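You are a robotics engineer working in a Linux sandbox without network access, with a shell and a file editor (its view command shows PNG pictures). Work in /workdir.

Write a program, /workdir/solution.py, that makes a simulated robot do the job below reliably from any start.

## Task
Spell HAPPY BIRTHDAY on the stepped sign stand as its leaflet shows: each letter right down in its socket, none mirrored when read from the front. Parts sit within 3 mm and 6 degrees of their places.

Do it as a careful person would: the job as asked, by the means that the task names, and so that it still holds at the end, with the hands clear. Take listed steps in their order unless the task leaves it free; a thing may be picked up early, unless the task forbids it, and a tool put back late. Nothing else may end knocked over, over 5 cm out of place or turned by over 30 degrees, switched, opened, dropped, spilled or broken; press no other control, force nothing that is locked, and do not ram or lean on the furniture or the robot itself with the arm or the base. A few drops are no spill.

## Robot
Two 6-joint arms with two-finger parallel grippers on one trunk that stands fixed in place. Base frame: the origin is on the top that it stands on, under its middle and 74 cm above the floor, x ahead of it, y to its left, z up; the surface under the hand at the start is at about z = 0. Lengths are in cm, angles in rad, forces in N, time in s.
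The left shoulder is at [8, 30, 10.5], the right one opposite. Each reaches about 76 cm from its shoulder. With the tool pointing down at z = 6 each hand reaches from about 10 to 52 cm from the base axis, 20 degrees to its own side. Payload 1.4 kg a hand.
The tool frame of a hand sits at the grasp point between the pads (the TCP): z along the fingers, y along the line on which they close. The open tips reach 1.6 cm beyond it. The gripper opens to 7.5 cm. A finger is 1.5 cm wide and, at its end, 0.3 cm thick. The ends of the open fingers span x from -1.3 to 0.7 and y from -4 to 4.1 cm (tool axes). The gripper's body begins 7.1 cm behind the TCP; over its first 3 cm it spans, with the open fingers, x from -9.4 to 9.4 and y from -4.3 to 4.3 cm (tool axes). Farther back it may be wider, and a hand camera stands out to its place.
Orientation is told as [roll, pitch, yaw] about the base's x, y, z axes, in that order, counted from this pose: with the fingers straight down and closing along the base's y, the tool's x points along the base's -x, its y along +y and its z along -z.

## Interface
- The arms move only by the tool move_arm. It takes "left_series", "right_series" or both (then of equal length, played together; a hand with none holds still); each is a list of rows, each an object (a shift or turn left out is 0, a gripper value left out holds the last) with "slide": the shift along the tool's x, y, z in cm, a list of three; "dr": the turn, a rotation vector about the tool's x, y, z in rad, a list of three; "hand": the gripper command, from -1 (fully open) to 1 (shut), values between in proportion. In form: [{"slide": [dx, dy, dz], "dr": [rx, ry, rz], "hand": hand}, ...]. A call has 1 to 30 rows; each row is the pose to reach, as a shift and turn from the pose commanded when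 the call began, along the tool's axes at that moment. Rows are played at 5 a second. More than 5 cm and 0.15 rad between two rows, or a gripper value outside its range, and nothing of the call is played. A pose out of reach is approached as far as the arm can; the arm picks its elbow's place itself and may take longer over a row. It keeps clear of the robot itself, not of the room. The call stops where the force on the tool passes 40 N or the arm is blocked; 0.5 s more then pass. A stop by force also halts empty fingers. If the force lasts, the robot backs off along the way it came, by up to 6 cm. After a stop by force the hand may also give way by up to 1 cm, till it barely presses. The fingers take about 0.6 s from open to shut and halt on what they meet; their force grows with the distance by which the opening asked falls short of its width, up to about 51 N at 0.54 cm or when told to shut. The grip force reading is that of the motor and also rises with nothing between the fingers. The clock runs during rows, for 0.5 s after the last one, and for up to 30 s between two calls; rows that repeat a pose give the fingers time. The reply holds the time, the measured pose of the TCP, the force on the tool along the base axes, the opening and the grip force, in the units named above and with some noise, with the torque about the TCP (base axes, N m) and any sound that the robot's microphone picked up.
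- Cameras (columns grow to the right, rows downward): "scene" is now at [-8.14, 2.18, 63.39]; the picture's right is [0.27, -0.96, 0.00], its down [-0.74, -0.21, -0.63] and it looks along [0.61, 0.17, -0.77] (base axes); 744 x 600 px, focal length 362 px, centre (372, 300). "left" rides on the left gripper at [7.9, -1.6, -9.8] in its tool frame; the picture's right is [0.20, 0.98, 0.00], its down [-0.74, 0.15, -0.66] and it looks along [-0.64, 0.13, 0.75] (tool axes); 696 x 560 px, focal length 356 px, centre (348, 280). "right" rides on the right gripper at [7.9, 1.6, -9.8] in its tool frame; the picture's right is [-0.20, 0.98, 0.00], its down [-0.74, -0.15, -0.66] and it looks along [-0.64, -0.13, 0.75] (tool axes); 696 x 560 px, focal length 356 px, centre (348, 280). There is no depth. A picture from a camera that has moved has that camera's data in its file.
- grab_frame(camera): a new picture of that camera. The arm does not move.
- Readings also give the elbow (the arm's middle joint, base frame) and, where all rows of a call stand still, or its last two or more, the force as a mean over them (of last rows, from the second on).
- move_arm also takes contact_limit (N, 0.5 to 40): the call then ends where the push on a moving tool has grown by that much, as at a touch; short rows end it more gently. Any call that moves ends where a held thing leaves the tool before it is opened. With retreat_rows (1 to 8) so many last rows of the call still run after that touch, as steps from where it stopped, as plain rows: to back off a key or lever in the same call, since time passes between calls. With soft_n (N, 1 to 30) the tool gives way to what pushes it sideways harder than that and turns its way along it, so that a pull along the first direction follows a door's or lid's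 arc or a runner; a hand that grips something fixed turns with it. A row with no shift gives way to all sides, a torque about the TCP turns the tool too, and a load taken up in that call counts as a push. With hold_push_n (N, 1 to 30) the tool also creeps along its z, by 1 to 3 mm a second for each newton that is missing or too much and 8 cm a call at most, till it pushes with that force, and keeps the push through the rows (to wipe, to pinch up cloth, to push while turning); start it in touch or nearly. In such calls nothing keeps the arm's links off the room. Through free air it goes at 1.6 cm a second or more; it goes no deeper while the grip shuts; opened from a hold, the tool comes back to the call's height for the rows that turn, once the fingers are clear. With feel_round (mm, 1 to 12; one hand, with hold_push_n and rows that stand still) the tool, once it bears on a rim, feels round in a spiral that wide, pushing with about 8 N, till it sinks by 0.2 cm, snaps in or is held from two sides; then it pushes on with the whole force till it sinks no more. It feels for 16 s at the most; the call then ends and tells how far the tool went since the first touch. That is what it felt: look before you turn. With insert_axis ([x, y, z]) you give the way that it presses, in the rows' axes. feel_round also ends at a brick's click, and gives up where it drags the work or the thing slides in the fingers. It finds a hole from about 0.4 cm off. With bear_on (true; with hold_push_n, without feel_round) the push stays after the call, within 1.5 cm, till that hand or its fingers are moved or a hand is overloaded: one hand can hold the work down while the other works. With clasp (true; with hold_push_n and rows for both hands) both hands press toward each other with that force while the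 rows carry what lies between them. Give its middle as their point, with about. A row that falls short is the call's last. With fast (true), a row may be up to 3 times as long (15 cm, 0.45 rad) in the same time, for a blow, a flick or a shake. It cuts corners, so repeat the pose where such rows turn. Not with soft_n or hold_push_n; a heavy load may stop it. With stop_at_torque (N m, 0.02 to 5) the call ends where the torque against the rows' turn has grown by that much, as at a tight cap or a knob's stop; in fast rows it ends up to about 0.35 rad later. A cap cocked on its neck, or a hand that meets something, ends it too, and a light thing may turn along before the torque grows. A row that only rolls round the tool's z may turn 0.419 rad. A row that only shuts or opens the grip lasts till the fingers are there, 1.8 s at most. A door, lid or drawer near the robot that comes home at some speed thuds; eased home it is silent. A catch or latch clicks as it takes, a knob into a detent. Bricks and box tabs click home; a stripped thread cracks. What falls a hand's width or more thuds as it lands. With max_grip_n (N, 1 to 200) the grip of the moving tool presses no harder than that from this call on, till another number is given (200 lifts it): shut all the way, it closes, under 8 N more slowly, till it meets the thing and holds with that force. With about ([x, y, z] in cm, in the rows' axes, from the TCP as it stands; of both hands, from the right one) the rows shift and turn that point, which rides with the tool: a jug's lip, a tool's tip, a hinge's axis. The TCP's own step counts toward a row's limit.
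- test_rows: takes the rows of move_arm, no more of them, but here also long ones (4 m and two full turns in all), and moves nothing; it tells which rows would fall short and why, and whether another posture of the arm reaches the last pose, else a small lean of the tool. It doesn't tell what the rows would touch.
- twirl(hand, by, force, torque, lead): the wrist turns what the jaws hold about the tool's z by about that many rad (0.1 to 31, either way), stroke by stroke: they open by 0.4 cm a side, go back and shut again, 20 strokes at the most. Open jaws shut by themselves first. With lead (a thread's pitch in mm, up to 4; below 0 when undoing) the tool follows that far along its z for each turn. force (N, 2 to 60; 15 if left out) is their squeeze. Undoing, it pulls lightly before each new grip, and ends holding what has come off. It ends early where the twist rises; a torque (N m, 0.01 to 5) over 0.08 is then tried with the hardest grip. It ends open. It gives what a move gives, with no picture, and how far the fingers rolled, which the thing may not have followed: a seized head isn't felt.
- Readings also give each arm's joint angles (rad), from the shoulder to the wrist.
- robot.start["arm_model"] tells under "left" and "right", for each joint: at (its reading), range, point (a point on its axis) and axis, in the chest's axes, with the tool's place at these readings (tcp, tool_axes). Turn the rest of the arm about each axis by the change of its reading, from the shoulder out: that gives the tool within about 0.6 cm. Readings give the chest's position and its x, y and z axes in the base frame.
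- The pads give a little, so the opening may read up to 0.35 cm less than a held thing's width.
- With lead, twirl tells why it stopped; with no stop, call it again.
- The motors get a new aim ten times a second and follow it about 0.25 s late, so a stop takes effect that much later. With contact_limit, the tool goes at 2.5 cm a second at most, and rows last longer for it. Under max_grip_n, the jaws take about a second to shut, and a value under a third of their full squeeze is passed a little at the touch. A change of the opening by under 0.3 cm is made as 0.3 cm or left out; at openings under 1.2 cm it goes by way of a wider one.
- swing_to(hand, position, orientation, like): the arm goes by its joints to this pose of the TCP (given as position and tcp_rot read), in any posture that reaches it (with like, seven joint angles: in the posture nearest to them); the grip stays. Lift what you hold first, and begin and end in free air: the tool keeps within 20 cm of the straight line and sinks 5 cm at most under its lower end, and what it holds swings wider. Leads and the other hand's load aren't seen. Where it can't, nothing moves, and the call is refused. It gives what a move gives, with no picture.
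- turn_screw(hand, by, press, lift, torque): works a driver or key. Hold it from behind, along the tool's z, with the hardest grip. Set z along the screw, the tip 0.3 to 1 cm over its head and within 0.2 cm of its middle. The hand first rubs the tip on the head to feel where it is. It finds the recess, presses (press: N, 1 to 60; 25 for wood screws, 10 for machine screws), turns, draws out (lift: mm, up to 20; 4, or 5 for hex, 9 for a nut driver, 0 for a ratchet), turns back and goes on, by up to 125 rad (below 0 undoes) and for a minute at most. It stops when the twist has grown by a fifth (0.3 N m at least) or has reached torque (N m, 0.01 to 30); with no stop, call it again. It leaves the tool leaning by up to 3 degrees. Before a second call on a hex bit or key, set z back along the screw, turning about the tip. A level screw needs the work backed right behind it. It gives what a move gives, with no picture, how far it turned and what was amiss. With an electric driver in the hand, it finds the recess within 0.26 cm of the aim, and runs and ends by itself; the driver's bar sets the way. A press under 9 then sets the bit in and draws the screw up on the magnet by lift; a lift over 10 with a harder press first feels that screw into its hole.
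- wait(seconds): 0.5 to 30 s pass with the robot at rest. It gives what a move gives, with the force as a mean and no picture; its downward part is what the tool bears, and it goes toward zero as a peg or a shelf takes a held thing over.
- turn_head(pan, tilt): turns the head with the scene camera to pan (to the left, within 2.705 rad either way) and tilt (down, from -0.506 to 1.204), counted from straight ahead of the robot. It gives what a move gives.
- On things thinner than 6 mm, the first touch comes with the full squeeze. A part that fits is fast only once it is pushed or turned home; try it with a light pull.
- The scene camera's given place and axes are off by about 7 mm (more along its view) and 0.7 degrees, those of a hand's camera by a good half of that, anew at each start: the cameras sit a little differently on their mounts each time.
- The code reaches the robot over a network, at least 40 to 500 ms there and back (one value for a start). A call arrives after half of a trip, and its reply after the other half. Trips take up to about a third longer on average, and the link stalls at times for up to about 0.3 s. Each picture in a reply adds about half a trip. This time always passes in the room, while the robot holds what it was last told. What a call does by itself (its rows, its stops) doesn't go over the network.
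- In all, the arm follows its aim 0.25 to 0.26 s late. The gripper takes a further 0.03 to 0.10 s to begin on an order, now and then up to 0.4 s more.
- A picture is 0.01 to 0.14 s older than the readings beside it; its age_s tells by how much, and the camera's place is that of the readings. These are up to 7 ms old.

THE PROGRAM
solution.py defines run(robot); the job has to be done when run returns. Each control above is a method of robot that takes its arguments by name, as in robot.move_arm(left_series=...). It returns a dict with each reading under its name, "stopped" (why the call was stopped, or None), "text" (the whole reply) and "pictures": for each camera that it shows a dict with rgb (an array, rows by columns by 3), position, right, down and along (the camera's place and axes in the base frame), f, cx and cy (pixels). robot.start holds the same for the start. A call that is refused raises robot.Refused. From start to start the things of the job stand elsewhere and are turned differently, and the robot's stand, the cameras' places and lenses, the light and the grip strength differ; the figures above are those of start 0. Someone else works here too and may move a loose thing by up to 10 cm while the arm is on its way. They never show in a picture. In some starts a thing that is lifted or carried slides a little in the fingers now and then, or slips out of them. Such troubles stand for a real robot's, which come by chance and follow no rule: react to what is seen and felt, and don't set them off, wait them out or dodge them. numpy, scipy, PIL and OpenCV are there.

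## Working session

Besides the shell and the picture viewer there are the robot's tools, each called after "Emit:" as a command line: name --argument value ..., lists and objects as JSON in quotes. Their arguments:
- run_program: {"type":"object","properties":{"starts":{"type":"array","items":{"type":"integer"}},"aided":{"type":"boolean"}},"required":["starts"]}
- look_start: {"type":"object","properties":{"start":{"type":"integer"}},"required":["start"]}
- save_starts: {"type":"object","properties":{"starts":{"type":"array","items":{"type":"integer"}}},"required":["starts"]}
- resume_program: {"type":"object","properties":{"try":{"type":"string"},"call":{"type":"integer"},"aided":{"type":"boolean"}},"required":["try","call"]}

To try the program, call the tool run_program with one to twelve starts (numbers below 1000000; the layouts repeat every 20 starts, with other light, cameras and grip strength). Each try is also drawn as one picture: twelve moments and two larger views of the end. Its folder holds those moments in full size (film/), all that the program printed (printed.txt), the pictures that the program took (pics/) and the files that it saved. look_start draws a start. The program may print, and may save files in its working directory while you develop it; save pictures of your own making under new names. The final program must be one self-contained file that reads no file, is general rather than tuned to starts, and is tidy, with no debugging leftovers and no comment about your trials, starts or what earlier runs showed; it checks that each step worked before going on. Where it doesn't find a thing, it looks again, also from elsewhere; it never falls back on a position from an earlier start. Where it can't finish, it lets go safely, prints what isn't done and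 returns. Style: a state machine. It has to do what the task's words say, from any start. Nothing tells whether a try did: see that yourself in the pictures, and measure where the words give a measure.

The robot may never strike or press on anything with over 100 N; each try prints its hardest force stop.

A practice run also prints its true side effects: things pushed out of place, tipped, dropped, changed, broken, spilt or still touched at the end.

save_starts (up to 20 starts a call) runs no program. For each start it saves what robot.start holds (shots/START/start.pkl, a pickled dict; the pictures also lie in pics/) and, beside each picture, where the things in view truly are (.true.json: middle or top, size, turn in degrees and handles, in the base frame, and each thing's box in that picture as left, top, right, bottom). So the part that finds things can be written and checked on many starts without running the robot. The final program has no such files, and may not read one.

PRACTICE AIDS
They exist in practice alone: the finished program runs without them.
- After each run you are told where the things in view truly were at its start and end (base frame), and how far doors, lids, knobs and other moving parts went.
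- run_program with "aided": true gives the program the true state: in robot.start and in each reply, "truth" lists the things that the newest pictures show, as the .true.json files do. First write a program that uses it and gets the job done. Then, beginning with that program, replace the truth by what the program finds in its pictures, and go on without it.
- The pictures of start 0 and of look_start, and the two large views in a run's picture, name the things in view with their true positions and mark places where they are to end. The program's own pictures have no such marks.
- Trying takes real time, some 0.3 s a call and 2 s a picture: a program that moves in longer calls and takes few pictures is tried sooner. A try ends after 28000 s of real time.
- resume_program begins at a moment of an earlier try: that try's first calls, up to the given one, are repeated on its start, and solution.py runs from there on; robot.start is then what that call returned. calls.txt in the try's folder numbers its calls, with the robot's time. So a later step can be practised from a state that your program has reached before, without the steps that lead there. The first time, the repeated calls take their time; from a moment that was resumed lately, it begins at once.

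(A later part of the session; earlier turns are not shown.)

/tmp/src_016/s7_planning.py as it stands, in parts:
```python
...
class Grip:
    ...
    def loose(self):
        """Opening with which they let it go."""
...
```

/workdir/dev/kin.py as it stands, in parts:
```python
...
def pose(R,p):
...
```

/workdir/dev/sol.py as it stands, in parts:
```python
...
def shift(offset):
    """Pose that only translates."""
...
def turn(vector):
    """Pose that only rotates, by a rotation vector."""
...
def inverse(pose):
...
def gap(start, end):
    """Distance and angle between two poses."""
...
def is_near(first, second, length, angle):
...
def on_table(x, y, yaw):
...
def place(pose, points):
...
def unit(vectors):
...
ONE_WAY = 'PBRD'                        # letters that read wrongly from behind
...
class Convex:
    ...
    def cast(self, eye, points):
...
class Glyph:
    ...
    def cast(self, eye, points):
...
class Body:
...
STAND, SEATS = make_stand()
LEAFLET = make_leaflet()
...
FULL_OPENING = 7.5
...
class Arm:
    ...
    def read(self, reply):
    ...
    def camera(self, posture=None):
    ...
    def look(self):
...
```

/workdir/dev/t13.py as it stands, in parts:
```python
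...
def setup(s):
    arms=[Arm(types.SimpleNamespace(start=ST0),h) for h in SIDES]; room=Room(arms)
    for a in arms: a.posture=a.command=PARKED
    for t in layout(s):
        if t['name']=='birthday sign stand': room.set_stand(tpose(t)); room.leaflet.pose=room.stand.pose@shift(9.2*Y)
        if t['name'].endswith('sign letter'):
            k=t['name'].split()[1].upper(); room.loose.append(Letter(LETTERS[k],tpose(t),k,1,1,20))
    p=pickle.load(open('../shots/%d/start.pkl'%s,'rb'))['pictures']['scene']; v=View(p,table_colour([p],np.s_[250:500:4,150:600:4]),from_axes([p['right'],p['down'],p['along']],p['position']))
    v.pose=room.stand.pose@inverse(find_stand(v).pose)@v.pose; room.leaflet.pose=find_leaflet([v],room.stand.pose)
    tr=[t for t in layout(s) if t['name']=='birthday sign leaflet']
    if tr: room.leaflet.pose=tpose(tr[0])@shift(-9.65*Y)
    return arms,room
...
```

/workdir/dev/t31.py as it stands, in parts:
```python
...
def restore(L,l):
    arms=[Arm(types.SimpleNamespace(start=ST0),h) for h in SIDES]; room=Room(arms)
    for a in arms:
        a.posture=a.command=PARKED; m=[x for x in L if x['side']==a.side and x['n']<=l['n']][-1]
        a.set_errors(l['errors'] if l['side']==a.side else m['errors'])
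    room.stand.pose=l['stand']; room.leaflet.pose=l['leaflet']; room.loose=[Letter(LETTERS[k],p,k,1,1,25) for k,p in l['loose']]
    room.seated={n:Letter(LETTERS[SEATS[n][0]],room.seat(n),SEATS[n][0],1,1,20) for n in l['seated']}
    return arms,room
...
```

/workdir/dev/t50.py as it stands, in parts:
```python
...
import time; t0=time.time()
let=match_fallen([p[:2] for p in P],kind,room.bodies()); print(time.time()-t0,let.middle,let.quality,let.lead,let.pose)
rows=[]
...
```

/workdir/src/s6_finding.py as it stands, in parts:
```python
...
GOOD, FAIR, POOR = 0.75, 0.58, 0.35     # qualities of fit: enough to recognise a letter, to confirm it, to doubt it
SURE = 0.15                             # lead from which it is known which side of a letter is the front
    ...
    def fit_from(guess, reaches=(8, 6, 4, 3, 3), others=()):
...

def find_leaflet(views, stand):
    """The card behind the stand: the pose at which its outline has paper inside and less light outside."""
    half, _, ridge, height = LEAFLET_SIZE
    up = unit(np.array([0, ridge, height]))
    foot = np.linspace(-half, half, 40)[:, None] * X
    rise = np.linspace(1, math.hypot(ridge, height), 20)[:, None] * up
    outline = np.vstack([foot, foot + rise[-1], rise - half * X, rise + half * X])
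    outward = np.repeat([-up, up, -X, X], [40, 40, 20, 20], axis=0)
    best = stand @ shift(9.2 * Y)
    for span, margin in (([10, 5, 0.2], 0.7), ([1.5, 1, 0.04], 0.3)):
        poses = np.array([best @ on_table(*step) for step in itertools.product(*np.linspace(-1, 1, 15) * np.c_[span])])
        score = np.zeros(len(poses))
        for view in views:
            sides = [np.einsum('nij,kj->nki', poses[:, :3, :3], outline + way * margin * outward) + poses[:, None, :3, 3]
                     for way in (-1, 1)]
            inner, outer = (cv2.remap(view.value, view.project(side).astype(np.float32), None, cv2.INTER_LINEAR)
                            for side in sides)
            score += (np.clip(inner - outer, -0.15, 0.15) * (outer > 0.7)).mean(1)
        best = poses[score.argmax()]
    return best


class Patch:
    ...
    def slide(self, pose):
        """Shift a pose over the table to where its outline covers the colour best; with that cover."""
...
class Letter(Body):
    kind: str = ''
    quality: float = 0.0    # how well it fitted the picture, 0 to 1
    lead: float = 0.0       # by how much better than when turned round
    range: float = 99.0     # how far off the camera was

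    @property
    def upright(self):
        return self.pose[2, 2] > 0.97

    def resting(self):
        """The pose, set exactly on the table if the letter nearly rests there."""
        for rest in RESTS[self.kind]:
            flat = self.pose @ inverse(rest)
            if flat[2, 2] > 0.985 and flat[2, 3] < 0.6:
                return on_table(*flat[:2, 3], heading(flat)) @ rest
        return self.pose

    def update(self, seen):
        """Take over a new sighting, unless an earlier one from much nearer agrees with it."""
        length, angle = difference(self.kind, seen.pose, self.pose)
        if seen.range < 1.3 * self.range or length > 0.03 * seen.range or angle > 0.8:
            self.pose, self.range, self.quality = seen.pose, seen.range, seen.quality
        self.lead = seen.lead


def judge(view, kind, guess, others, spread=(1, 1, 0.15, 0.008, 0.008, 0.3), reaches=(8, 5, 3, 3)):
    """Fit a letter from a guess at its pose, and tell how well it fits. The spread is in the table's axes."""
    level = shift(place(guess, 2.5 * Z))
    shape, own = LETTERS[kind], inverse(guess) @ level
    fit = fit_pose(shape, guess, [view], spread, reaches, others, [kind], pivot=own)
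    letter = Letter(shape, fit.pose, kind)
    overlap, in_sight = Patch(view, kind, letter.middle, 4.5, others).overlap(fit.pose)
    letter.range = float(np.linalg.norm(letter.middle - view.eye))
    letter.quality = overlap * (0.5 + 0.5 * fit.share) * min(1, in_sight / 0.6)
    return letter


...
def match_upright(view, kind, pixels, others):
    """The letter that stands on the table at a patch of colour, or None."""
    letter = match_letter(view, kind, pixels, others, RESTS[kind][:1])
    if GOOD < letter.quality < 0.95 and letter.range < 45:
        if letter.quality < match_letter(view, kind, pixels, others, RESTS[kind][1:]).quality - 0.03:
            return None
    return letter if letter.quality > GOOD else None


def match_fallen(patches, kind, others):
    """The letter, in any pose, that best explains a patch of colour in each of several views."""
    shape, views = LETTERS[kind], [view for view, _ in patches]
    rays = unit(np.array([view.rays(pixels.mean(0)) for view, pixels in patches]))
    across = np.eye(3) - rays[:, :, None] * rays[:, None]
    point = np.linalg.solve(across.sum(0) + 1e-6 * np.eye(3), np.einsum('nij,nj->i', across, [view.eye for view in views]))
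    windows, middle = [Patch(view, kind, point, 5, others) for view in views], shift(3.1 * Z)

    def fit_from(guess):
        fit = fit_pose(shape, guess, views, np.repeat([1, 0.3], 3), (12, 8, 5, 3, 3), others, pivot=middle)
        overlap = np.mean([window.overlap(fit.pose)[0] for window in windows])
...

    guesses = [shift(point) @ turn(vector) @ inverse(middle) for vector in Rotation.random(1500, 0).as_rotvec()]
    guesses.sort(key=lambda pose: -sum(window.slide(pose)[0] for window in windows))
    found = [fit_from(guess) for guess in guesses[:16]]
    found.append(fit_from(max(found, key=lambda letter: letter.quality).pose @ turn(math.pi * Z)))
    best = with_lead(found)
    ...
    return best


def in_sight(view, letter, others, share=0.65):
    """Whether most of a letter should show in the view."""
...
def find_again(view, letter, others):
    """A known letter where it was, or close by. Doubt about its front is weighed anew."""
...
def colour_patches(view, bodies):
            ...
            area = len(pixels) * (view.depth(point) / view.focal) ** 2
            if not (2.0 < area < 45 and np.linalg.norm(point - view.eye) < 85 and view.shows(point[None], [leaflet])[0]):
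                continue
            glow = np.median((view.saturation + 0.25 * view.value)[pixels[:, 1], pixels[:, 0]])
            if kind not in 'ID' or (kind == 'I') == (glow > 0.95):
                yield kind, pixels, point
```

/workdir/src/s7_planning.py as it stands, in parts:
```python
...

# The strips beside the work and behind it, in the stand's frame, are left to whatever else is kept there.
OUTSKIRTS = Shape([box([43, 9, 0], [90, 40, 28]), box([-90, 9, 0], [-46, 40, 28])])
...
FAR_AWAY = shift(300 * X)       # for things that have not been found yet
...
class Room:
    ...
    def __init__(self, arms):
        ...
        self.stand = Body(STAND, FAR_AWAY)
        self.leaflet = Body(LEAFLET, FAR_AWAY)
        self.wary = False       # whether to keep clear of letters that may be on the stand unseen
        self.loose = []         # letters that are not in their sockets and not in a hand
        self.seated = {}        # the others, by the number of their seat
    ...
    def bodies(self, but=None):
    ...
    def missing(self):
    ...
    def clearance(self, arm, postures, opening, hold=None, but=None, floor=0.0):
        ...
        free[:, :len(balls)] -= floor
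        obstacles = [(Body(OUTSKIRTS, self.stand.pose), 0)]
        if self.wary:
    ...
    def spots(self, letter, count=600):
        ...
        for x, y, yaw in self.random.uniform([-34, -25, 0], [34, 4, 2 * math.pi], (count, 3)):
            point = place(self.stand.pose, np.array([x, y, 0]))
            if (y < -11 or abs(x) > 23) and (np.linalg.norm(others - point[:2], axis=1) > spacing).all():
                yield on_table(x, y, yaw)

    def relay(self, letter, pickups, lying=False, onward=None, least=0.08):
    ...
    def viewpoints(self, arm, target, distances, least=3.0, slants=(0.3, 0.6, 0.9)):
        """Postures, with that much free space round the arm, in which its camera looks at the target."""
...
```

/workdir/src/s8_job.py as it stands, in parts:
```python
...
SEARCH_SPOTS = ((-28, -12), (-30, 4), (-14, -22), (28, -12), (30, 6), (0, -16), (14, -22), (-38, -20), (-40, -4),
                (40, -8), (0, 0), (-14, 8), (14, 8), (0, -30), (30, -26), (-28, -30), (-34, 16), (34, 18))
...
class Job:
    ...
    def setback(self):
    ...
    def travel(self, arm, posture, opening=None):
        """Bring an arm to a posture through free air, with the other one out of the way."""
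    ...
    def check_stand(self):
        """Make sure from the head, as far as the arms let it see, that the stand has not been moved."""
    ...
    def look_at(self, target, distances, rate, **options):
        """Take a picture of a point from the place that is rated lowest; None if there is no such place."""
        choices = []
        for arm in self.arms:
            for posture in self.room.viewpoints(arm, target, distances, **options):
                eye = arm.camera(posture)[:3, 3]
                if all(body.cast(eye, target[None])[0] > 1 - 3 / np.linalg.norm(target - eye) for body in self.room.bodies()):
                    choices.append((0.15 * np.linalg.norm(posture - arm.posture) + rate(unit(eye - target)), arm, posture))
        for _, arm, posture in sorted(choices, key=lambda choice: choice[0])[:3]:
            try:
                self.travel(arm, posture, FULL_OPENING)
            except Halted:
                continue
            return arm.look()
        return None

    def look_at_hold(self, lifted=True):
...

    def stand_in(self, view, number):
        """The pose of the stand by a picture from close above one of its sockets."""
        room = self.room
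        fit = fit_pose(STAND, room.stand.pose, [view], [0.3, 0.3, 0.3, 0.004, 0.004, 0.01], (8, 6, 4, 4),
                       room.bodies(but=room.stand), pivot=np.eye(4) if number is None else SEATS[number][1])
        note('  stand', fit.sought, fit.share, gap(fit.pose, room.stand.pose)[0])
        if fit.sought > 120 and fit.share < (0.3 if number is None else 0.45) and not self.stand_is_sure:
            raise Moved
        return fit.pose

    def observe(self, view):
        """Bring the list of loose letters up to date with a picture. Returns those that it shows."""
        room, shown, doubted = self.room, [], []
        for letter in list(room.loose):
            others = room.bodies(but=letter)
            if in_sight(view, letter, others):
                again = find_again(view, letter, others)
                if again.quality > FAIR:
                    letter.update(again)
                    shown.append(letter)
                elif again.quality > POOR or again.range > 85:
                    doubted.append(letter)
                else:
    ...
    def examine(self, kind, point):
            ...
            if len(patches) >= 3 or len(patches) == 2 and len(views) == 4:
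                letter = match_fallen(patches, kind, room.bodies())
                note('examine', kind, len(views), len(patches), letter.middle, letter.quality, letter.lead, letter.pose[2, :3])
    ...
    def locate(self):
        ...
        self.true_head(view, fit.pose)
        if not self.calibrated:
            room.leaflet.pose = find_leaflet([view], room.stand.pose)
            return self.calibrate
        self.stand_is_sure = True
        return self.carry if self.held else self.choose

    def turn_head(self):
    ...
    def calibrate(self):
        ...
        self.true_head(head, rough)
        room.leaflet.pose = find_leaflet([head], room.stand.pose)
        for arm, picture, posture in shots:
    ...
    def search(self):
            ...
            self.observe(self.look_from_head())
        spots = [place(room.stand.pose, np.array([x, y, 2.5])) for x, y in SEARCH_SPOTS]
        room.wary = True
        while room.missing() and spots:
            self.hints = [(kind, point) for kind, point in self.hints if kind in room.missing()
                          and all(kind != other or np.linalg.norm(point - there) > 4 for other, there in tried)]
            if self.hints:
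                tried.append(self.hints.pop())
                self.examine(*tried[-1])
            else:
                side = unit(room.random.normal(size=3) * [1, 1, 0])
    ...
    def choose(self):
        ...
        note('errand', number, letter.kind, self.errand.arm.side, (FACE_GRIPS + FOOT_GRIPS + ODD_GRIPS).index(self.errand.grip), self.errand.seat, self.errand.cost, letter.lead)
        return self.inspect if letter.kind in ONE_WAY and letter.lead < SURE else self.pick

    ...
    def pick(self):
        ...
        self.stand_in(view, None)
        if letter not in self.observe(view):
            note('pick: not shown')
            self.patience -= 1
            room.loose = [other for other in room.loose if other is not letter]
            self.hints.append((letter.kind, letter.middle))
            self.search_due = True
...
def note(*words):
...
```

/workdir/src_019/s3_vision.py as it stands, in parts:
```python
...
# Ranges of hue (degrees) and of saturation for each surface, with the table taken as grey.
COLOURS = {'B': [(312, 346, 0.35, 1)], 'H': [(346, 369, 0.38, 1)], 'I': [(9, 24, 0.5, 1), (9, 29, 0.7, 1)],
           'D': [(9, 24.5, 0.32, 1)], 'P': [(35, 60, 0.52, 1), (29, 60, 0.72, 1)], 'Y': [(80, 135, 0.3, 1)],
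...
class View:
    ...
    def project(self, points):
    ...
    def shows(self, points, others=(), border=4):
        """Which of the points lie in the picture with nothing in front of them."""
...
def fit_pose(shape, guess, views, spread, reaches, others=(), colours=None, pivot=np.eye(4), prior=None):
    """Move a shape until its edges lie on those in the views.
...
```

```bash
cd /workdir; python - <<'EOF'
def rep(a,b,n=1):
    global s
    assert s.count(a)==n,(a,s.count(a))
    s=s.replace(a,b)
p='src/s3_vision.py'; s=open(p).read()
rep("'I': [(9, 24, 0.5, 1)","'I': [(9, 24, 0.42, 1)")
open(p,'w').write(s)

p='src/s6_finding.py'; s=open(p).read()
rep('''def find_leaflet(views, stand):
    """The card behind the stand: the pose at which its outline has paper inside and less light outside."""''','''def find_leaflet(view, guess):
    """The card behind the stand: the pose at which its outline has paper inside and less light outside."""''')
rep("    best = stand @ shift(9.2 * Y)\n","    best = guess\n")
rep('''        score = np.zeros(len(poses))
        for view in views:
            sides = [np.einsum('nij,kj->nki', poses[:, :3, :3], outline + way * margin * outward) + poses[:, None, :3, 3]
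                     for way in (-1, 1)]
            inner, outer = (cv2.remap(view.value, view.project(side).astype(np.float32), None, cv2.INTER_LINEAR)
                            for side in sides)
            score += (np.clip(inner - outer, -0.15, 0.15) * (outer > 0.7)).mean(1)
        best = poses[score.argmax()]
''','''        sides = [np.einsum('nij,kj->nki', poses[:, :3, :3], outline + way * margin * outward) + poses[:, None, :3, 3]
                 for way in (-1, 1)]
        inner, outer = (cv2.remap(view.value, view.project(side).astype(np.float32), None, cv2.INTER_LINEAR) for side in sides)
        best = poses[(np.clip(inner - outer, -0.15, 0.15) * (outer > 0.7)).mean(1).argmax()]
''')
rep('''    range: float = 99.0     # how far off the camera was
''','''    range: float = 99.0     # how far off the camera was
    cover: float = 0.0      # how well its outline agreed with the colour, where that could be seen
''')
rep('''    letter.quality = overlap * (0.5 + 0.5 * fit.share) * min(1, in_sight / 0.6)
''','''    letter.quality = overlap * (0.5 + 0.5 * fit.share) * min(1, in_sight / 0.6)
    letter.cover = overlap * min(1, in_sight / 0.3)
''')
rep('''    """The letter that stands on the table at a patch of colour, or None."""
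''','''    """The letter that stands on the table at a patch of colour, or None. The I glows more than the D."""
    glow = np.median((view.saturation + 0.25 * view.value)[pixels[:, 1], pixels[:, 0]])
    if kind in 'ID' and (kind == 'I') != (glow > 0.95):
        return None
''')
rep('''            if not (2.0 < area < 45 and np.linalg.norm(point - view.eye) < 85 and view.shows(point[None], [leaflet])[0]):
                continue
            glow = np.median((view.saturation + 0.25 * view.value)[pixels[:, 1], pixels[:, 0]])
            if kind not in 'ID' or (kind == 'I') == (glow > 0.95):
                yield kind, pixels, point
''','''            near = np.linalg.norm(point - view.eye) < 85 and np.linalg.norm(point - stand.middle) < 55
            if near and 2.0 < area < 45 and view.shows(point[None], [leaflet])[0]:
                yield kind, pixels, point
''')
rep('''def match_fallen(patches, kind, others):
    """The letter, in any pose, that best explains a patch of colour in each of several views."""''','''def match_fallen(patches, kind, guess, others):
    """The letter near a point, in any pose, that best explains a patch of colour in each of several views."""''')
rep('''    point = np.linalg.solve(across.sum(0) + 1e-6 * np.eye(3), np.einsum('nij,nj->i', across, [view.eye for view in views]))
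''','''    pull = np.einsum('nij,nj->i', across, [view.eye - guess for view in views])
    point = guess + np.linalg.solve(across.sum(0) + 0.01 * np.eye(3), pull)
''')
rep('''    def fit_from(guess):
        fit = fit_pose(shape, guess, views, np.repeat''','''    def fit_from(pose):
        fit = fit_pose(shape, pose, views, np.repeat''')
rep('''    guesses = [shift(point) @ turn(vector) @ inverse(middle) for vector in Rotation.random(1500, 0).as_rotvec()]
    guesses.sort(key=lambda pose: -sum(window.slide(pose)[0] for window in windows))
    found = [fit_from(guess) for guess in guesses[:16]]
''','''    poses = [shift(point) @ turn(vector) @ inverse(middle) for vector in Rotation.random(2500, 0).as_rotvec()]
    poses.sort(key=lambda pose: -sum(window.slide(pose)[0] for window in windows))
    found = [fit_from(pose) for pose in poses[:24]]
''')
open(p,'w').write(s)

p='src/s7_planning.py'; s=open(p).read()
rep("# The strips beside the work and behind it, in the stand's frame, are left","# The strips beside the work and behind it, from the stand's first place, are left")
rep('''        self.leaflet = Body(LEAFLET, FAR_AWAY)
''','''        self.leaflet = Body(LEAFLET, FAR_AWAY)
        self.home = FAR_AWAY    # where the stand was first found
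''')
rep("Body(OUTSKIRTS, self.stand.pose)","Body(OUTSKIRTS, self.home)")
rep('''            point = place(self.stand.pose, np.array([x, y, 0]))
            if (y < -11 or abs(x) > 23) and (np.linalg.norm(others - point[:2], axis=1) > spacing).all():
                yield on_table(x, y, yaw)
''','''            pose = self.home @ on_table(x, y, yaw)
            spot = inverse(self.stand.pose) @ pose
            if (spot[1, 3] < -11 or abs(spot[0, 3]) > 23) and (np.linalg.norm(others - pose[:2, 3], axis=1) > spacing).all():
                yield spot
''')
open(p,'w').write(s)

p='src/s8_job.py'; s=open(p).read()
rep('''        """Take a picture of a point from the place that is rated lowest; None if there is no such place."""
        choices = []
        for arm in self.arms:
            for posture in self.room.viewpoints(arm, target, distances, **options):
                eye = arm.camera(posture)[:3, 3]
                if all(body.cast(eye, target[None])[0] > 1 - 3 / np.linalg.norm(target - eye) for body in self.room.bodies()):
                    choices.append((0.15 * np.linalg.norm(posture - arm.posture) + rate(unit(eye - target)), arm, posture))
        for _, arm, posture in sorted(choices, key=lambda choice: choice[0])[:3]:
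            try:
                self.travel(arm, posture, FULL_OPENING)
            except Halted:
                continue
            return arm.look()
        return None
''','''        """Take a picture of a point from the side that is rated lowest, from farther off if need be; or None."""
        for scale in (1, 1.6):
            choices = []
            for arm in self.arms:
                for posture in self.room.viewpoints(arm, target, scale * np.array(distances), **options):
                    eye = arm.camera(posture)[:3, 3]
                    if all(body.cast(eye, target[None])[0] > 1 - 3 / np.linalg.norm(target - eye) for body in self.room.bodies()):
                        choices.append((0.15 * np.linalg.norm(posture - arm.posture) + rate(unit(eye - target)), arm, posture))
            for _, arm, posture in sorted(choices, key=lambda choice: choice[0])[:3]:
                with contextlib.suppress(Halted):
                    self.travel(arm, posture, FULL_OPENING)
                    return arm.look()
        return None
''')
rep('''    def stand_in(self, view, number):
        """The pose of the stand by a picture from close above one of its sockets."""
        room = self.room
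        fit = fit_pose(STAND, room.stand.pose, [view], [0.3, 0.3, 0.3, 0.004, 0.004, 0.01], (8, 6, 4, 4),
                       room.bodies(but=room.stand), pivot=np.eye(4) if number is None else SEATS[number][1])
        note('  stand', fit.sought, fit.share, gap(fit.pose, room.stand.pose)[0])
        if fit.sought > 120 and fit.share < (0.3 if number is None else 0.45) and not self.stand_is_sure:
            raise Moved
        return fit.pose

    def observe(self, view):
        """Bring the list of loose letters up to date with a picture. Returns those that it shows."""
''','''    def stand_in(self, view, number):
        """The pose of the stand by a hand's picture, made to fit best at that socket. It must not have been moved."""
        room = self.room
        fit = fit_pose(STAND, room.stand.pose, [view], [0.3, 0.3, 0.3, 0.004, 0.004, 0.01], (8, 6, 4, 4),
                       room.bodies(but=room.stand), pivot=np.eye(4) if number is None else SEATS[number][1])
        note('  stand', fit.sought, fit.share, gap(fit.pose, room.stand.pose)[0])
        if fit.sought <= 120:
            self.check_stand()
        elif fit.share < (0.3 if number is None else 0.45) and not self.stand_is_sure:
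            raise Moved
        return fit.pose

    def observe(self, view, wanted=None):
        """Bring the list of loose letters up to date with a picture. Returns those that it shows."""
''')
rep('''            if in_sight(view, letter, others):
                again = find_again(view, letter, others)
                if again.quality > FAIR:
                    letter.update(again)
                    shown.append(letter)
                elif again.quality > POOR or again.range > 85:
''','''            if in_sight(view, letter, others, 0.2 if letter is wanted else 0.65):
                again = find_again(view, letter, others)
                if again.quality > FAIR or letter is wanted and again.cover > 0.7 and is_near(again.pose, letter.pose, 0.6, 0.15):
                    letter.update(again)
                    shown.append(letter)
                elif again.quality > POOR or again.range > 60:
''')
rep("letter = match_fallen(patches, kind, room.bodies())","letter = match_fallen(patches, kind, point, room.bodies())")
rep('''        if not self.calibrated:
            room.leaflet.pose = find_leaflet([view], room.stand.pose)
            return self.calibrate
        self.stand_is_sure = True
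        return self.carry if self.held else self.choose
''','''        if room.home is FAR_AWAY:
            room.home, room.leaflet.pose = room.stand.pose, find_leaflet(view, room.stand.pose @ shift(9.2 * Y))
        if not self.calibrated:
            return self.calibrate
        self.stand_is_sure = True
        self.observe(view)
        if self.held:
            return self.divert if self.errand.seat is None else self.carry
        return self.choose
''')
rep("room.leaflet.pose = find_leaflet([head], room.stand.pose)","room.leaflet.pose = find_leaflet(head, room.stand.pose @ inverse(rough) @ room.leaflet.pose)")
rep("spots = [place(room.stand.pose, np.array([x, y, 2.5])) for x, y in SEARCH_SPOTS]","spots = [place(room.home, np.array([x, y, 2.5])) for x, y in SEARCH_SPOTS]")
rep('''            self.hints = [(kind, point) for kind, point in self.hints if kind in room.missing()
                          and all(kind != other or np.linalg.norm(point - there) > 4 for other, there in tried)]
            if self.hints:
                tried.append(self.hints.pop())
''','''            self.hints = [(kind, point) for kind, point in self.hints if kind in room.missing()
                          and sum(kind == other and np.linalg.norm(point - there) < 4 for other, there in tried) < 2]
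            self.hints.sort(key=lambda hint: np.linalg.norm(hint[1] - room.stand.middle))
            if self.hints:
                tried.append(self.hints.pop(0))
''')
rep("return self.inspect if letter.kind in ONE_WAY and letter.lead < SURE else self.pick","return self.inspect if letter.kind in ONE_WAY and letter.upright and letter.lead < SURE else self.pick")
rep('''        if letter not in self.observe(view):
            note('pick: not shown')
            self.patience -= 1
            room.loose = [other for other in room.loose if other is not letter]
''','''        if letter not in self.observe(view, letter):
            note('pick: not shown')
            if letter in room.loose:
                room.loose.remove(letter)
                self.setback()
''')
open(p,'w').write(s)
EOF
cd dev; sed -i 's/find_leaflet(\[v\],room.stand.pose)/find_leaflet(v,room.stand.pose@shift(9.2*Y))/; s/room.set_stand(tpose(t));/room.set_stand(tpose(t)); room.home=room.stand.pose;/' t13.py; sed -i "s/room.stand.pose=l\['stand'\];/room.home=room.stand.pose=l['stand'];/" t31.py; sed -i 's/for p in P\],kind,room/for p in P],kind,pt,room/' t50.py; python build.py dbg.py drop.py;  python t54.py "[('023_start10',159),('023_start10',276),('023_start11',280),('023_start12',313)]"
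```

```text
023_start10 159 D True True 0.5708721658088747 (np.float64(0.18926880110437158), np.float64(0.08122888586379479)) (np.float64(0.8351648351648352), np.float64(1.0))
023_start10 276 I True True 0.6172683899292858 (np.float64(0.5280932739880116), np.float64(0.0032584583814104597)) (np.float64(0.7184599292619557), np.float64(0.8683853459972863))
023_start11 280 R False False 0.5989171703299766 (np.float64(0.14458382641645062), np.float64(0.002980038255066209)) (np.float64(0.9834710743801653), np.float64(0.37388724035608306))
023_start12 313 I False True 0.8239641295707473 (np.float64(0.3285447454003341), np.float64(0.003317555909269426)) (np.float64(0.9577702702702703), np.float64(0.7943166441136671))
```

Emit:
run_program --starts '[4,10,11,14]' --aided true

```text
start 4: the program ran to its end; ended at 1197 s after 660 calls; force stops 0; side effects: none; picture: runs/028_start4/film.png
truly, at the start (base frame, cm): birthday sign stand middle [35.7, 12.4, 3.4], turned -86.0 degrees; capital h sign letter middle [14.3, -0.2, 2.5], turned -85.0 degrees; capital a sign letter middle [17.0, 33.1, 2.5], turned 101.0 degrees; capital p sign letter middle [40.4, -7.9, 2.5], turned 171.0 degrees; capital p sign letter middle [44.0, 37.3, 2.5], turned -79.0 degrees; capital y sign letter middle [12.8, 11.2, 2.5], turned 47.0 degrees; capital b sign letter middle [32.9, -12.9, 2.5], turned -116.0 degrees; capital i sign letter middle [29.2, 32.7, 2.5], turned 109.0 degrees; capital r sign letter middle [25.5, 21.6, 2.5], turned -4.0 degrees; capital t sign letter middle [24.8, 2.5, 2.5], turned -137.0 degrees; capital h sign letter middle [18.7, -7.3, 2.5], turned -45.0 degrees; capital d sign letter middle [16.4, 23.8, 2.5], turned 78.0 degrees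; capital a sign letter middle [11.6, -13.6, 2.5], turned -158.0 degrees; capital y sign letter middle [33.0, 41.1, 2.5], turned -79.0 degrees; screen panel middle [37.0, -32.0, 2.0], turned -90.0 degrees; parts rest middle [30.0, -32.0, 1.0], turned -90.0 degrees
truly, at the end (base frame, cm): birthday sign stand middle [35.7, 12.4, 3.4], turned -86.0 degrees; capital h sign letter middle [33.2, -15.9, 2.5], turned -72.0 degrees; capital a sign letter middle [17.0, 33.1, 2.5], turned 101.0 degrees; capital p sign letter middle [40.4, -7.9, 2.5], turned 171.0 degrees; capital p sign letter middle [44.0, 37.3, 2.5], turned -79.0 degrees; capital y sign letter middle [12.8, 11.2, 2.5], turned 47.0 degrees; capital b sign letter middle [32.3, 26.2, 3.9], turned -86.0 degrees; capital i sign letter middle [32.6, 22.2, 3.9], turned 94.0 degrees; capital r sign letter middle [32.8, 18.3, 3.9], turned -86.0 degrees; capital t sign letter middle [33.0, 14.3, 3.9], turned -86.0 degrees; capital h sign letter middle [18.7, -7.3, 2.5], turned -45.0 degrees; capital d sign letter middle [33.5, 6.3, 3.9], turned -86.0 degrees; capital a sign letter middle [11.6, -13.6, 2.5], turned -158.0 degrees; capital y sign letter middle [33.0, 41.1, 2.5], turned -79.0 degrees; drawing board case middle [25.7, -54.0, 1.0], turned -90.0 degrees
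Not done. Not in their sockets: H (place 1), A (place 2), P (place 3), P (place 4), Y (place 5), H (place 10), A (place 12), Y (place 13)
calls 660 pictures 118 cpu 93

start 10: the program ran to its end; ended at 1131 s after 395 calls; force stops 0; side effects: none; picture: runs/028_start10/film.png
truly, at the start (base frame, cm): birthday sign stand middle [38.1, 9.1, 3.4], turned -86.0 degrees; capital h sign letter middle [20.5, -2.3, 2.5], turned -113.0 degrees; capital a sign letter middle [25.6, 39.1, 2.5], turned 116.0 degrees; capital p sign letter middle [45.3, -14.2, 2.5], turned -144.0 degrees; capital p sign letter middle [37.8, 31.2, 2.5], turned -41.0 degrees; capital y sign letter middle [17.5, 4.0, 2.5], turned 2.0 degrees; capital b sign letter middle [21.6, -8.4, 2.5], turned -76.0 degrees; capital i sign letter middle [28.8, 31.3, 2.5], turned -54.0 degrees; capital r sign letter middle [26.7, 5.7, 2.5], turned -13.0 degrees; capital t sign letter middle [21.1, 9.0, 2.5], turned -161.0 degrees; capital h sign letter middle [35.0, -21.8, 2.5], turned 24.0 degrees; capital d sign letter middle [28.5, 19.3, 2.5], turned 89.0 degrees; capital a sign letter middle [28.5, -21.9, 2.5], turned 151.0 degrees; capital y sign letter middle [39.7, 38.8, 2.5], turned -100.0 degrees; screen panel middle [42.0, -37.0, 2.0], turned -90.0 degrees; eraser bar middle [33.0, -37.0, 2.8], turned 0.0 degrees
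truly, at the end (base frame, cm): birthday sign stand middle [38.1, 9.1, 3.4], turned -86.0 degrees; capital h sign letter middle [20.5, -2.3, 2.5], turned -113.0 degrees; capital a sign letter middle [25.6, 39.1, 2.5], turned 116.0 degrees; capital p sign letter middle [45.3, -14.2, 2.5], turned -144.0 degrees; capital p sign letter middle [37.8, 31.2, 2.5], turned -41.0 degrees; capital y sign letter middle [17.5, 4.0, 2.5], turned 2.0 degrees; capital b sign letter middle [18.5, 13.2, 0.9], turned -149.0 degrees; capital i sign letter middle [28.8, 31.3, 2.5], turned -54.0 degrees; capital r sign letter middle [26.7, 5.7, 2.5], turned -13.0 degrees; capital t sign letter middle [21.1, 9.0, 2.5], turned -161.0 degrees; capital h sign letter middle [35.0, -21.8, 2.5], turned 24.0 degrees; capital d sign letter middle [28.5, 19.3, 2.5], turned 89.0 degrees; capital a sign letter middle [28.5, -21.9, 2.5], turned 151.0 degrees; capital y sign letter middle [39.7, 38.8, 2.5], turned -100.0 degrees; drawing stylus middle [25.9, -37.0, 2.1], turned -90.0 degrees
Not done. Not in their sockets: H (place 1), A (place 2), P (place 3), P (place 4), Y (place 5), B (place 6), I (place 7), R (place 8), T (place 9), H (place 10), D (place 11), A (place 12), Y (place 13)
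calls 395 pictures 75 cpu 124

start 11: the program ran to its end; ended at 1326 s after 715 calls; force stops 0; side effects: none; picture: runs/028_start11/film.png
truly, at the start (base frame, cm): birthday sign stand middle [36.9, -0.3, 3.4], turned -91.0 degrees; capital h sign letter middle [20.2, -15.1, 2.5], turned -110.0 degrees; capital a sign letter middle [32.3, 33.7, 2.5], turned 61.0 degrees; capital p sign letter middle [44.3, -20.2, 2.5], turned -179.0 degrees; capital p sign letter middle [54.2, 17.7, 2.5], turned -67.0 degrees; capital y sign letter middle [22.3, 7.2, 2.5], turned -18.0 degrees; capital b sign letter middle [30.2, -20.3, 2.5], turned -94.0 degrees; capital i sign letter middle [19.3, 17.2, 2.5], turned 151.0 degrees; capital r sign letter middle [26.7, -7.8, 2.5], turned -137.0 degrees; capital t sign letter middle [18.7, -0.3, 2.5], turned -148.0 degrees; capital h sign letter middle [36.8, -25.4, 2.5], turned 97.0 degrees; capital d sign letter middle [36.8, 26.6, 2.5], turned 75.0 degrees; capital a sign letter middle [14.9, -12.8, 2.5], turned -102.0 degrees; capital y sign letter middle [45.4, 36.4, 2.5], turned -178.0 degrees; screen panel middle [42.0, -42.0, 2.0], turned -90.0 degrees; parts rest middle [35.0, -42.0, 1.0], turned -90.0 degrees
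truly, at the end (base frame, cm): birthday sign stand middle [36.9, -0.3, 3.4], turned -91.0 degrees; capital h sign letter middle [20.2, -15.1, 2.5], turned -110.0 degrees; capital a sign letter middle [32.3, 33.7, 2.5], turned 61.0 degrees; capital p sign letter middle [44.3, -20.2, 2.5], turned -179.0 degrees; capital p sign letter middle [54.2, 17.7, 2.5], turned -67.0 degrees; capital y sign letter middle [22.2, 7.7, 2.5], turned -15.0 degrees; capital b sign letter middle [34.7, 13.7, 3.9], turned -91.0 degrees; capital i sign letter middle [34.7, 9.7, 3.9], turned 89.0 degrees; capital r sign letter middle [34.6, 5.7, 3.9], turned -91.0 degrees; capital t sign letter middle [34.5, 1.7, 3.9], turned 89.0 degrees; capital h sign letter middle [14.1, 9.4, 2.5], turned -9.0 degrees; capital d sign letter middle [34.3, -6.3, 3.9], turned -91.0 degrees; capital a sign letter middle [14.9, -12.8, 2.5], turned -102.0 degrees; capital y sign letter middle [45.4, 36.4, 2.5], turned -178.0 degrees; drawing stylus middle [25.9, -42.0, 2.1], turned -90.0 degrees
Not done. Not in their sockets: H (place 1), A (place 2), P (place 3), P (place 4), Y (place 5), H (place 10), A (place 12), Y (place 13)
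calls 715 pictures 132 cpu 108

start 14: the program ran to its end; ended at 1564 s after 775 calls; force stops 0; side effects: none; picture: runs/028_start14/film.png
truly, at the start (base frame, cm): birthday sign stand middle [37.8, 18.3, 3.4], turned -87.0 degrees; capital h sign letter middle [23.9, 0.4, 2.5], turned -75.0 degrees; capital a sign letter middle [29.0, 48.1, 2.5], turned 86.0 degrees; capital p sign letter middle [40.0, -6.6, 2.5], turned -101.0 degrees; capital p sign letter middle [44.1, 40.5, 2.5], turned -72.0 degrees; capital y sign letter middle [24.0, 27.9, 2.5], turned -149.0 degrees; capital b sign letter middle [31.6, -6.9, 2.5], turned -75.0 degrees; capital i sign letter middle [31.4, 41.1, 2.5], turned 96.0 degrees; capital r sign letter middle [26.1, 15.8, 2.5], turned -163.0 degrees; capital t sign letter middle [21.9, 6.7, 2.5], turned -144.0 degrees; capital h sign letter middle [32.2, -15.2, 2.5], turned -58.0 degrees; capital d sign letter middle [20.1, 36.6, 2.5], turned 119.0 degrees; capital a sign letter middle [24.0, -14.0, 2.5], turned -29.0 degrees; capital y sign letter middle [37.7, 45.1, 2.5], turned -59.0 degrees; screen panel middle [42.0, -27.0, 2.0], turned -90.0 degrees; eraser bar middle [33.0, -27.0, 2.8], turned 0.0 degrees
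truly, at the end (base frame, cm): birthday sign stand middle [37.8, 18.3, 3.4], turned -87.0 degrees; capital h sign letter middle [23.9, 0.4, 2.5], turned -75.0 degrees; capital a sign letter middle [29.0, 48.1, 2.5], turned 86.0 degrees; capital p sign letter middle [40.0, -6.6, 2.5], turned -101.0 degrees; capital y sign letter middle [24.0, 27.9, 2.5], turned -149.0 degrees; capital b sign letter middle [34.6, 32.2, 3.9], turned -87.0 degrees; capital i sign letter middle [34.8, 28.2, 3.9], turned -87.0 degrees; capital r sign letter middle [35.0, 24.2, 3.9], turned -87.0 degrees; capital t sign letter middle [35.2, 20.2, 3.9], turned 93.0 degrees; capital h sign letter middle [32.2, -15.2, 2.5], turned -58.0 degrees; capital d sign letter middle [35.5, 12.2, 3.9], turned -87.0 degrees; capital a sign letter middle [24.0, -14.0, 2.5], turned -29.0 degrees; capital y sign letter middle [37.7, 45.1, 2.5], turned -59.0 degrees
Not done. Not in their sockets: H (place 1), A (place 2), P (place 3), P (place 4), Y (place 5), H (place 10), A (place 12), Y (place 13)
calls 775 pictures 142 cpu 108
```

```bash
cd /workdir; for s in 4 10 11 14; do echo == $s; grep -vE "^\[[0-9]+\]   (head|stand|hold|push|seat)|\] new .* True 0\.[89]|thud|dropped|locate|calib|search \[\]" runs/028_start$s/notes.txt | grep -E "^\[" | sed -E 's/ +/ /g' | cut -c1-60 | head -50 | paste -sd'|' ; done
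```

```text
== 4
[63] errand 5 B left 4 5 0.5 0.4|[79] DROP B [ 29.153 -13.065 10.054]|[98] examine B 3 3 [ 31.463 -13.567 1.238] 0.878 0.097 [ 0.0|[98] errand 5 B left 104 None 7.846 0.097|[125] errand 5 B left 9 5 0.1 0.197|[162] errand 6 I left 16 6 1.3 0.245|[178] DROP I [31.973 32.411 10.726]|[199] examine I 4 3 [38.783 29.006 1.195] 0.894 0.186 [-0.05|[199] errand 6 I left 86 None 6.508 0.186|[226] errand 6 I left 90 None 8.859 0.186|[252] errand 6 I left 23 6 1.3 0.186|[286] errand 7 R left 17 7 1.354 0.333|[298] DROP R [22.439 19.969 10.326]|[320] examine R 3 3 [24.545 29.382 1.165] 0.906 0.169 [ 0.02|[320] errand 7 R left 95 None 7.002 0.169|[348] errand 7 R left 104 None 9.047 0.169|[377] errand 7 R left 16 7 1.453 0.291|[413] errand 8 T left 17 8 1.354 0.963|[426] DROP T [23.791 5.014 9.887]|[447] examine T 3 3 [16.398 0.097 1.809] 0.884 0.814 [ 0.999|[447] errand 8 H right 17 None 3.298 0.997|[475] errand 8 T right 42 None 7.558 0.814|[499] errand 8 T left 24 8 1.354 0.814|[528] errand 10 D left 7 None 3.708 0.377|[553] errand 10 D left 17 10 0.954 0.377|[569] DROP D [18.892 38.134 10.604]|[591] examine D 3 3 [21.195 44.31 1.09 ] 0.881 0.219 [-0.012|[591] errand 10 D left 106 None 8.06 0.219|[618] errand 10 D right 24 10 0.967 0.627
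== 10
[67] errand 5 B left 4 5 0.056 0.459|[81] DROP B [ 18.173 -12.626 8.821]|[98] examine B 3 3 [20.959 -9.381 1.261] 0.903 0.093 [ 0.032|[98] errand 5 B right 95 None 6.51 0.093|[125] errand 5 B left 95 None 6.514 0.093|[151] errand 5 B right 104 None 7.484 0.093|[157] pick: not shown|[173] examine B 3 3 [18.196 12.893 1.255] 0.882 0.092 [ 0.00|[173] errand 5 B right 104 None 9.378 0.092|[179] gone B [18.196 12.893 1.255] 0.276 15.64|[179] pick: not shown|[195] examine B 3 3 [18.259 12.956 1.193] 0.887 0.08 [ 0.01 |[195] errand 5 B right 104 None 9.155 0.08|[201] gone B [18.259 12.956 1.193] 0.235 15.501|[201] pick: not shown|[217] examine B 3 3 [18.262 12.947 1.188] 0.876 0.057 [ 0.00|[217] errand 5 B right 104 None 9.155 0.057|[223] gone B [18.262 12.947 1.188] 0.23 15.549|[223] pick: not shown|[239] examine B 3 3 [18.248 12.928 1.208] 0.873 0.089 [-0.00|[239] errand 5 B right 104 None 9.265 0.089|[245] gone B [18.248 12.928 1.208] 0.264 15.57|[245] pick: not shown|[261] examine B 3 3 [18.265 12.957 1.191] 0.883 0.059 [ 0.00|[261] errand 5 B right 104 None 9.174 0.059|[267] gone B [18.265 12.957 1.191] 0.262 15.663|[267] pick: not shown|[283] examine B 3 3 [18.252 12.913 1.192] 0.881 0.093 [-0.01|[283] errand 5 B right 104 None 9.339 0.093|[289] gone B [18.252 12.913 1.192] 0.223 15.528|[289] pick: not shown|[305] examine B 3 3 [18.22 12.933 1.213] 0.877 0.076 [-0.003|[305] errand 5 B right 104 None 9.289 0.076|[311] gone B [18.22 12.933 1.213] 0.275 15.626|[311] pick: not shown|[327] examine B 3 3 [18.243 12.918 1.232] 0.862 0.052 [-0.00|[327] errand 5 B right 104 None 9.075 0.052|[333] gone B [18.243 12.918 1.232] 0.188 15.474|[333] pick: not shown|[349] examine B 3 3 [18.261 12.94 1.184] 0.887 0.095 [ 0.004|[349] errand 5 B right 104 None 9.213 0.095|[355] gone B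 [18.261 12.94 1.184] 0.261 15.581|[355] pick: not shown|[371] examine B 3 3 [18.241 12.957 1.184] 0.873 0.06 [ 0.003|[371] errand 5 B right 104 None 9.073 0.06|[377] gone B [18.241 12.957 1.184] 0.22 15.542|[377] pick: not shown|[393] examine B 3 3 [18.246 12.93 1.186] 0.885 0.073 [-0.03 |[393] errand 5 B right 104 None 9.35 0.073
== 11
[66] errand 5 B right 26 5 0.508 0.551|[79] DROP B [ 27.594 -21.521 9.573]|[96] examine B 3 3 [ 35.611 -22.121 1.045] 0.904 0.089 [-0.0|[96] errand 5 H right 25 None 3.51 0.956|[126] errand 5 B right 109 None 6.509 0.089|[150] errand 5 B right 106 None 8.03 0.089|[177] errand 5 B left 8 5 0.416 0.395|[209] errand 6 I left 16 6 1.453 0.272|[222] DROP I [20.017 15.966 9.3 ]|[242] examine I 3 3 [21.169 22.68 1.883] 0.921 0.092 [ 0.983|[242] errand 6 I left 60 None 7.441 0.092|[270] errand 6 I left 17 6 1.354 0.092|[302] errand 7 R right 24 7 1.12 0.339|[316] DROP R [27.1 -3.714 9.528]|[337] examine R 3 3 [20.356 1.754 1.166] 0.801 0.104 [-0.067|[337] errand 7 T left 25 None 2.495 0.9|[363] errand 7 R right 86 None 6.509 0.104|[391] errand 7 R right 90 None 8.675 0.104|[417] errand 7 R right 25 7 1.445 0.287|[447] errand 8 T left 17 8 1.354 0.9|[462] DROP T [30.165 28.058 9.604]|[481] examine T 3 3 [23.245 29.56 1.263] 0.945 0.217 [ 0.01 |[481] errand 8 T left 86 None 6.509 0.217|[510] errand 8 T left 90 None 8.325 0.217|[514] pick: not shown|[528] examine T 3 3 [23.339 25.716 1.463] 0.854 0.804 [-0.03|[528] errand 8 T left 104 None 8.538 0.804|[556] errand 8 T left 16 8 1.618 0.804|[588] errand 10 D left 17 10 1.12 0.316|[602] DROP D [40.494 27.812 9.472]|[624] examine D 3 3 [46.06 25.119 1.23 ] 0.843 0.249 [ 0.025|[624] errand 10 D left 109 None 6.512 0.249|[649] errand 10 D right 90 None 8.397 0.249|[678] errand 10 D right 24 10 0.954 0.449
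== 14
[64] errand 5 B left 4 5 0.056 0.466|[78] DROP B [32.129 -6.239 8.387]|[95] examine B 3 3 [ 29.238 -10.112 1.204] 0.891 0.065 [-0.0|[95] errand 5 B right 86 None 6.511 0.065|[124] errand 5 B left 90 None 7.856 0.065|[153] errand 5 B left 5 5 0.208 0.214|[182] errand 6 I left 17 6 0.954 0.944|[196] DROP I [32.894 42.097 9.864]|[213] examine I 3 3 [43.492 38.082 1.211] 0.876 0.068 [-0.03|[213] errand 6 P left 68 None 5.163 0.734|[240] errand 6 I left 110 None 6.92 0.068|[266] errand 6 I right 90 None 8.818 0.068|[295] errand 6 I left 24 6 0.954 0.068|[330] errand 7 R left 24 7 1.072 0.503|[342] DROP R [25.659 13.433 9.893]|[361] examine R 3 3 [19.331 7.593 1.805] 0.914 0.07 [ 0.998 |[361] errand 7 P left 3 None 2.002 0.734|[388] errand 7 T left 207 None 6.015 0.858|[419] errand 7 R left 59 None 7.267 0.07|[446] errand 7 R left 23 7 1.446 0.132|[450] errand 7 R left 23 7 1.446 0.571|[483] errand 8 T right 3 None 3.355 0.858|[515] errand 8 T left 24 8 1.353 0.858|[529] DROP T [28.463 7.342 9.944]|[545] gone D [20.407 36.804 2.67 ] 0.334 59.967|[548] examine T 3 3 [31.185 -2.57 1.059] 0.917 0.775 [ 0.024|[551] errand 8 T left 109 None 6.886 0.775|[580] errand 8 T right 90 None 8.741 0.775|[608] errand 8 T left 17 8 1.353 0.775|[642] errand 10 D left 17 10 0.954 0.472|[647] pick: changed True (np.float64(4.528101265229991), np.|[647] errand 10 D left 17 10 0.954 0.472|[661] DROP D [21.055 39.254 10.636]|[683] examine D 3 3 [18.612 38.542 0.65 ] 0.81 0.002 [ 0.108|[683] errand 10 D left 99 None 7.851 0.002|[708] errand 10 D left 104 None 8.355 0.002|[737] errand 10 D left 16 10 1.053 0.16
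```

```bash
cd /workdir/dev; python t54.py "[('028_start10',157),('028_start10',179),('028_start11',514)]"
```

```text
Traceback (most recent call last):
  File "/workdir/dev/t54.py", line 4, in <module>
    L=loadlog(run); l=[x for x in L if x['n']==n][0]; arms,room=restore(L,l); a,v=viewof(l)
                      ~~~~~~~~~~~~~~~~~~~~~~~~~~~^^^
IndexError: list index out of range
```

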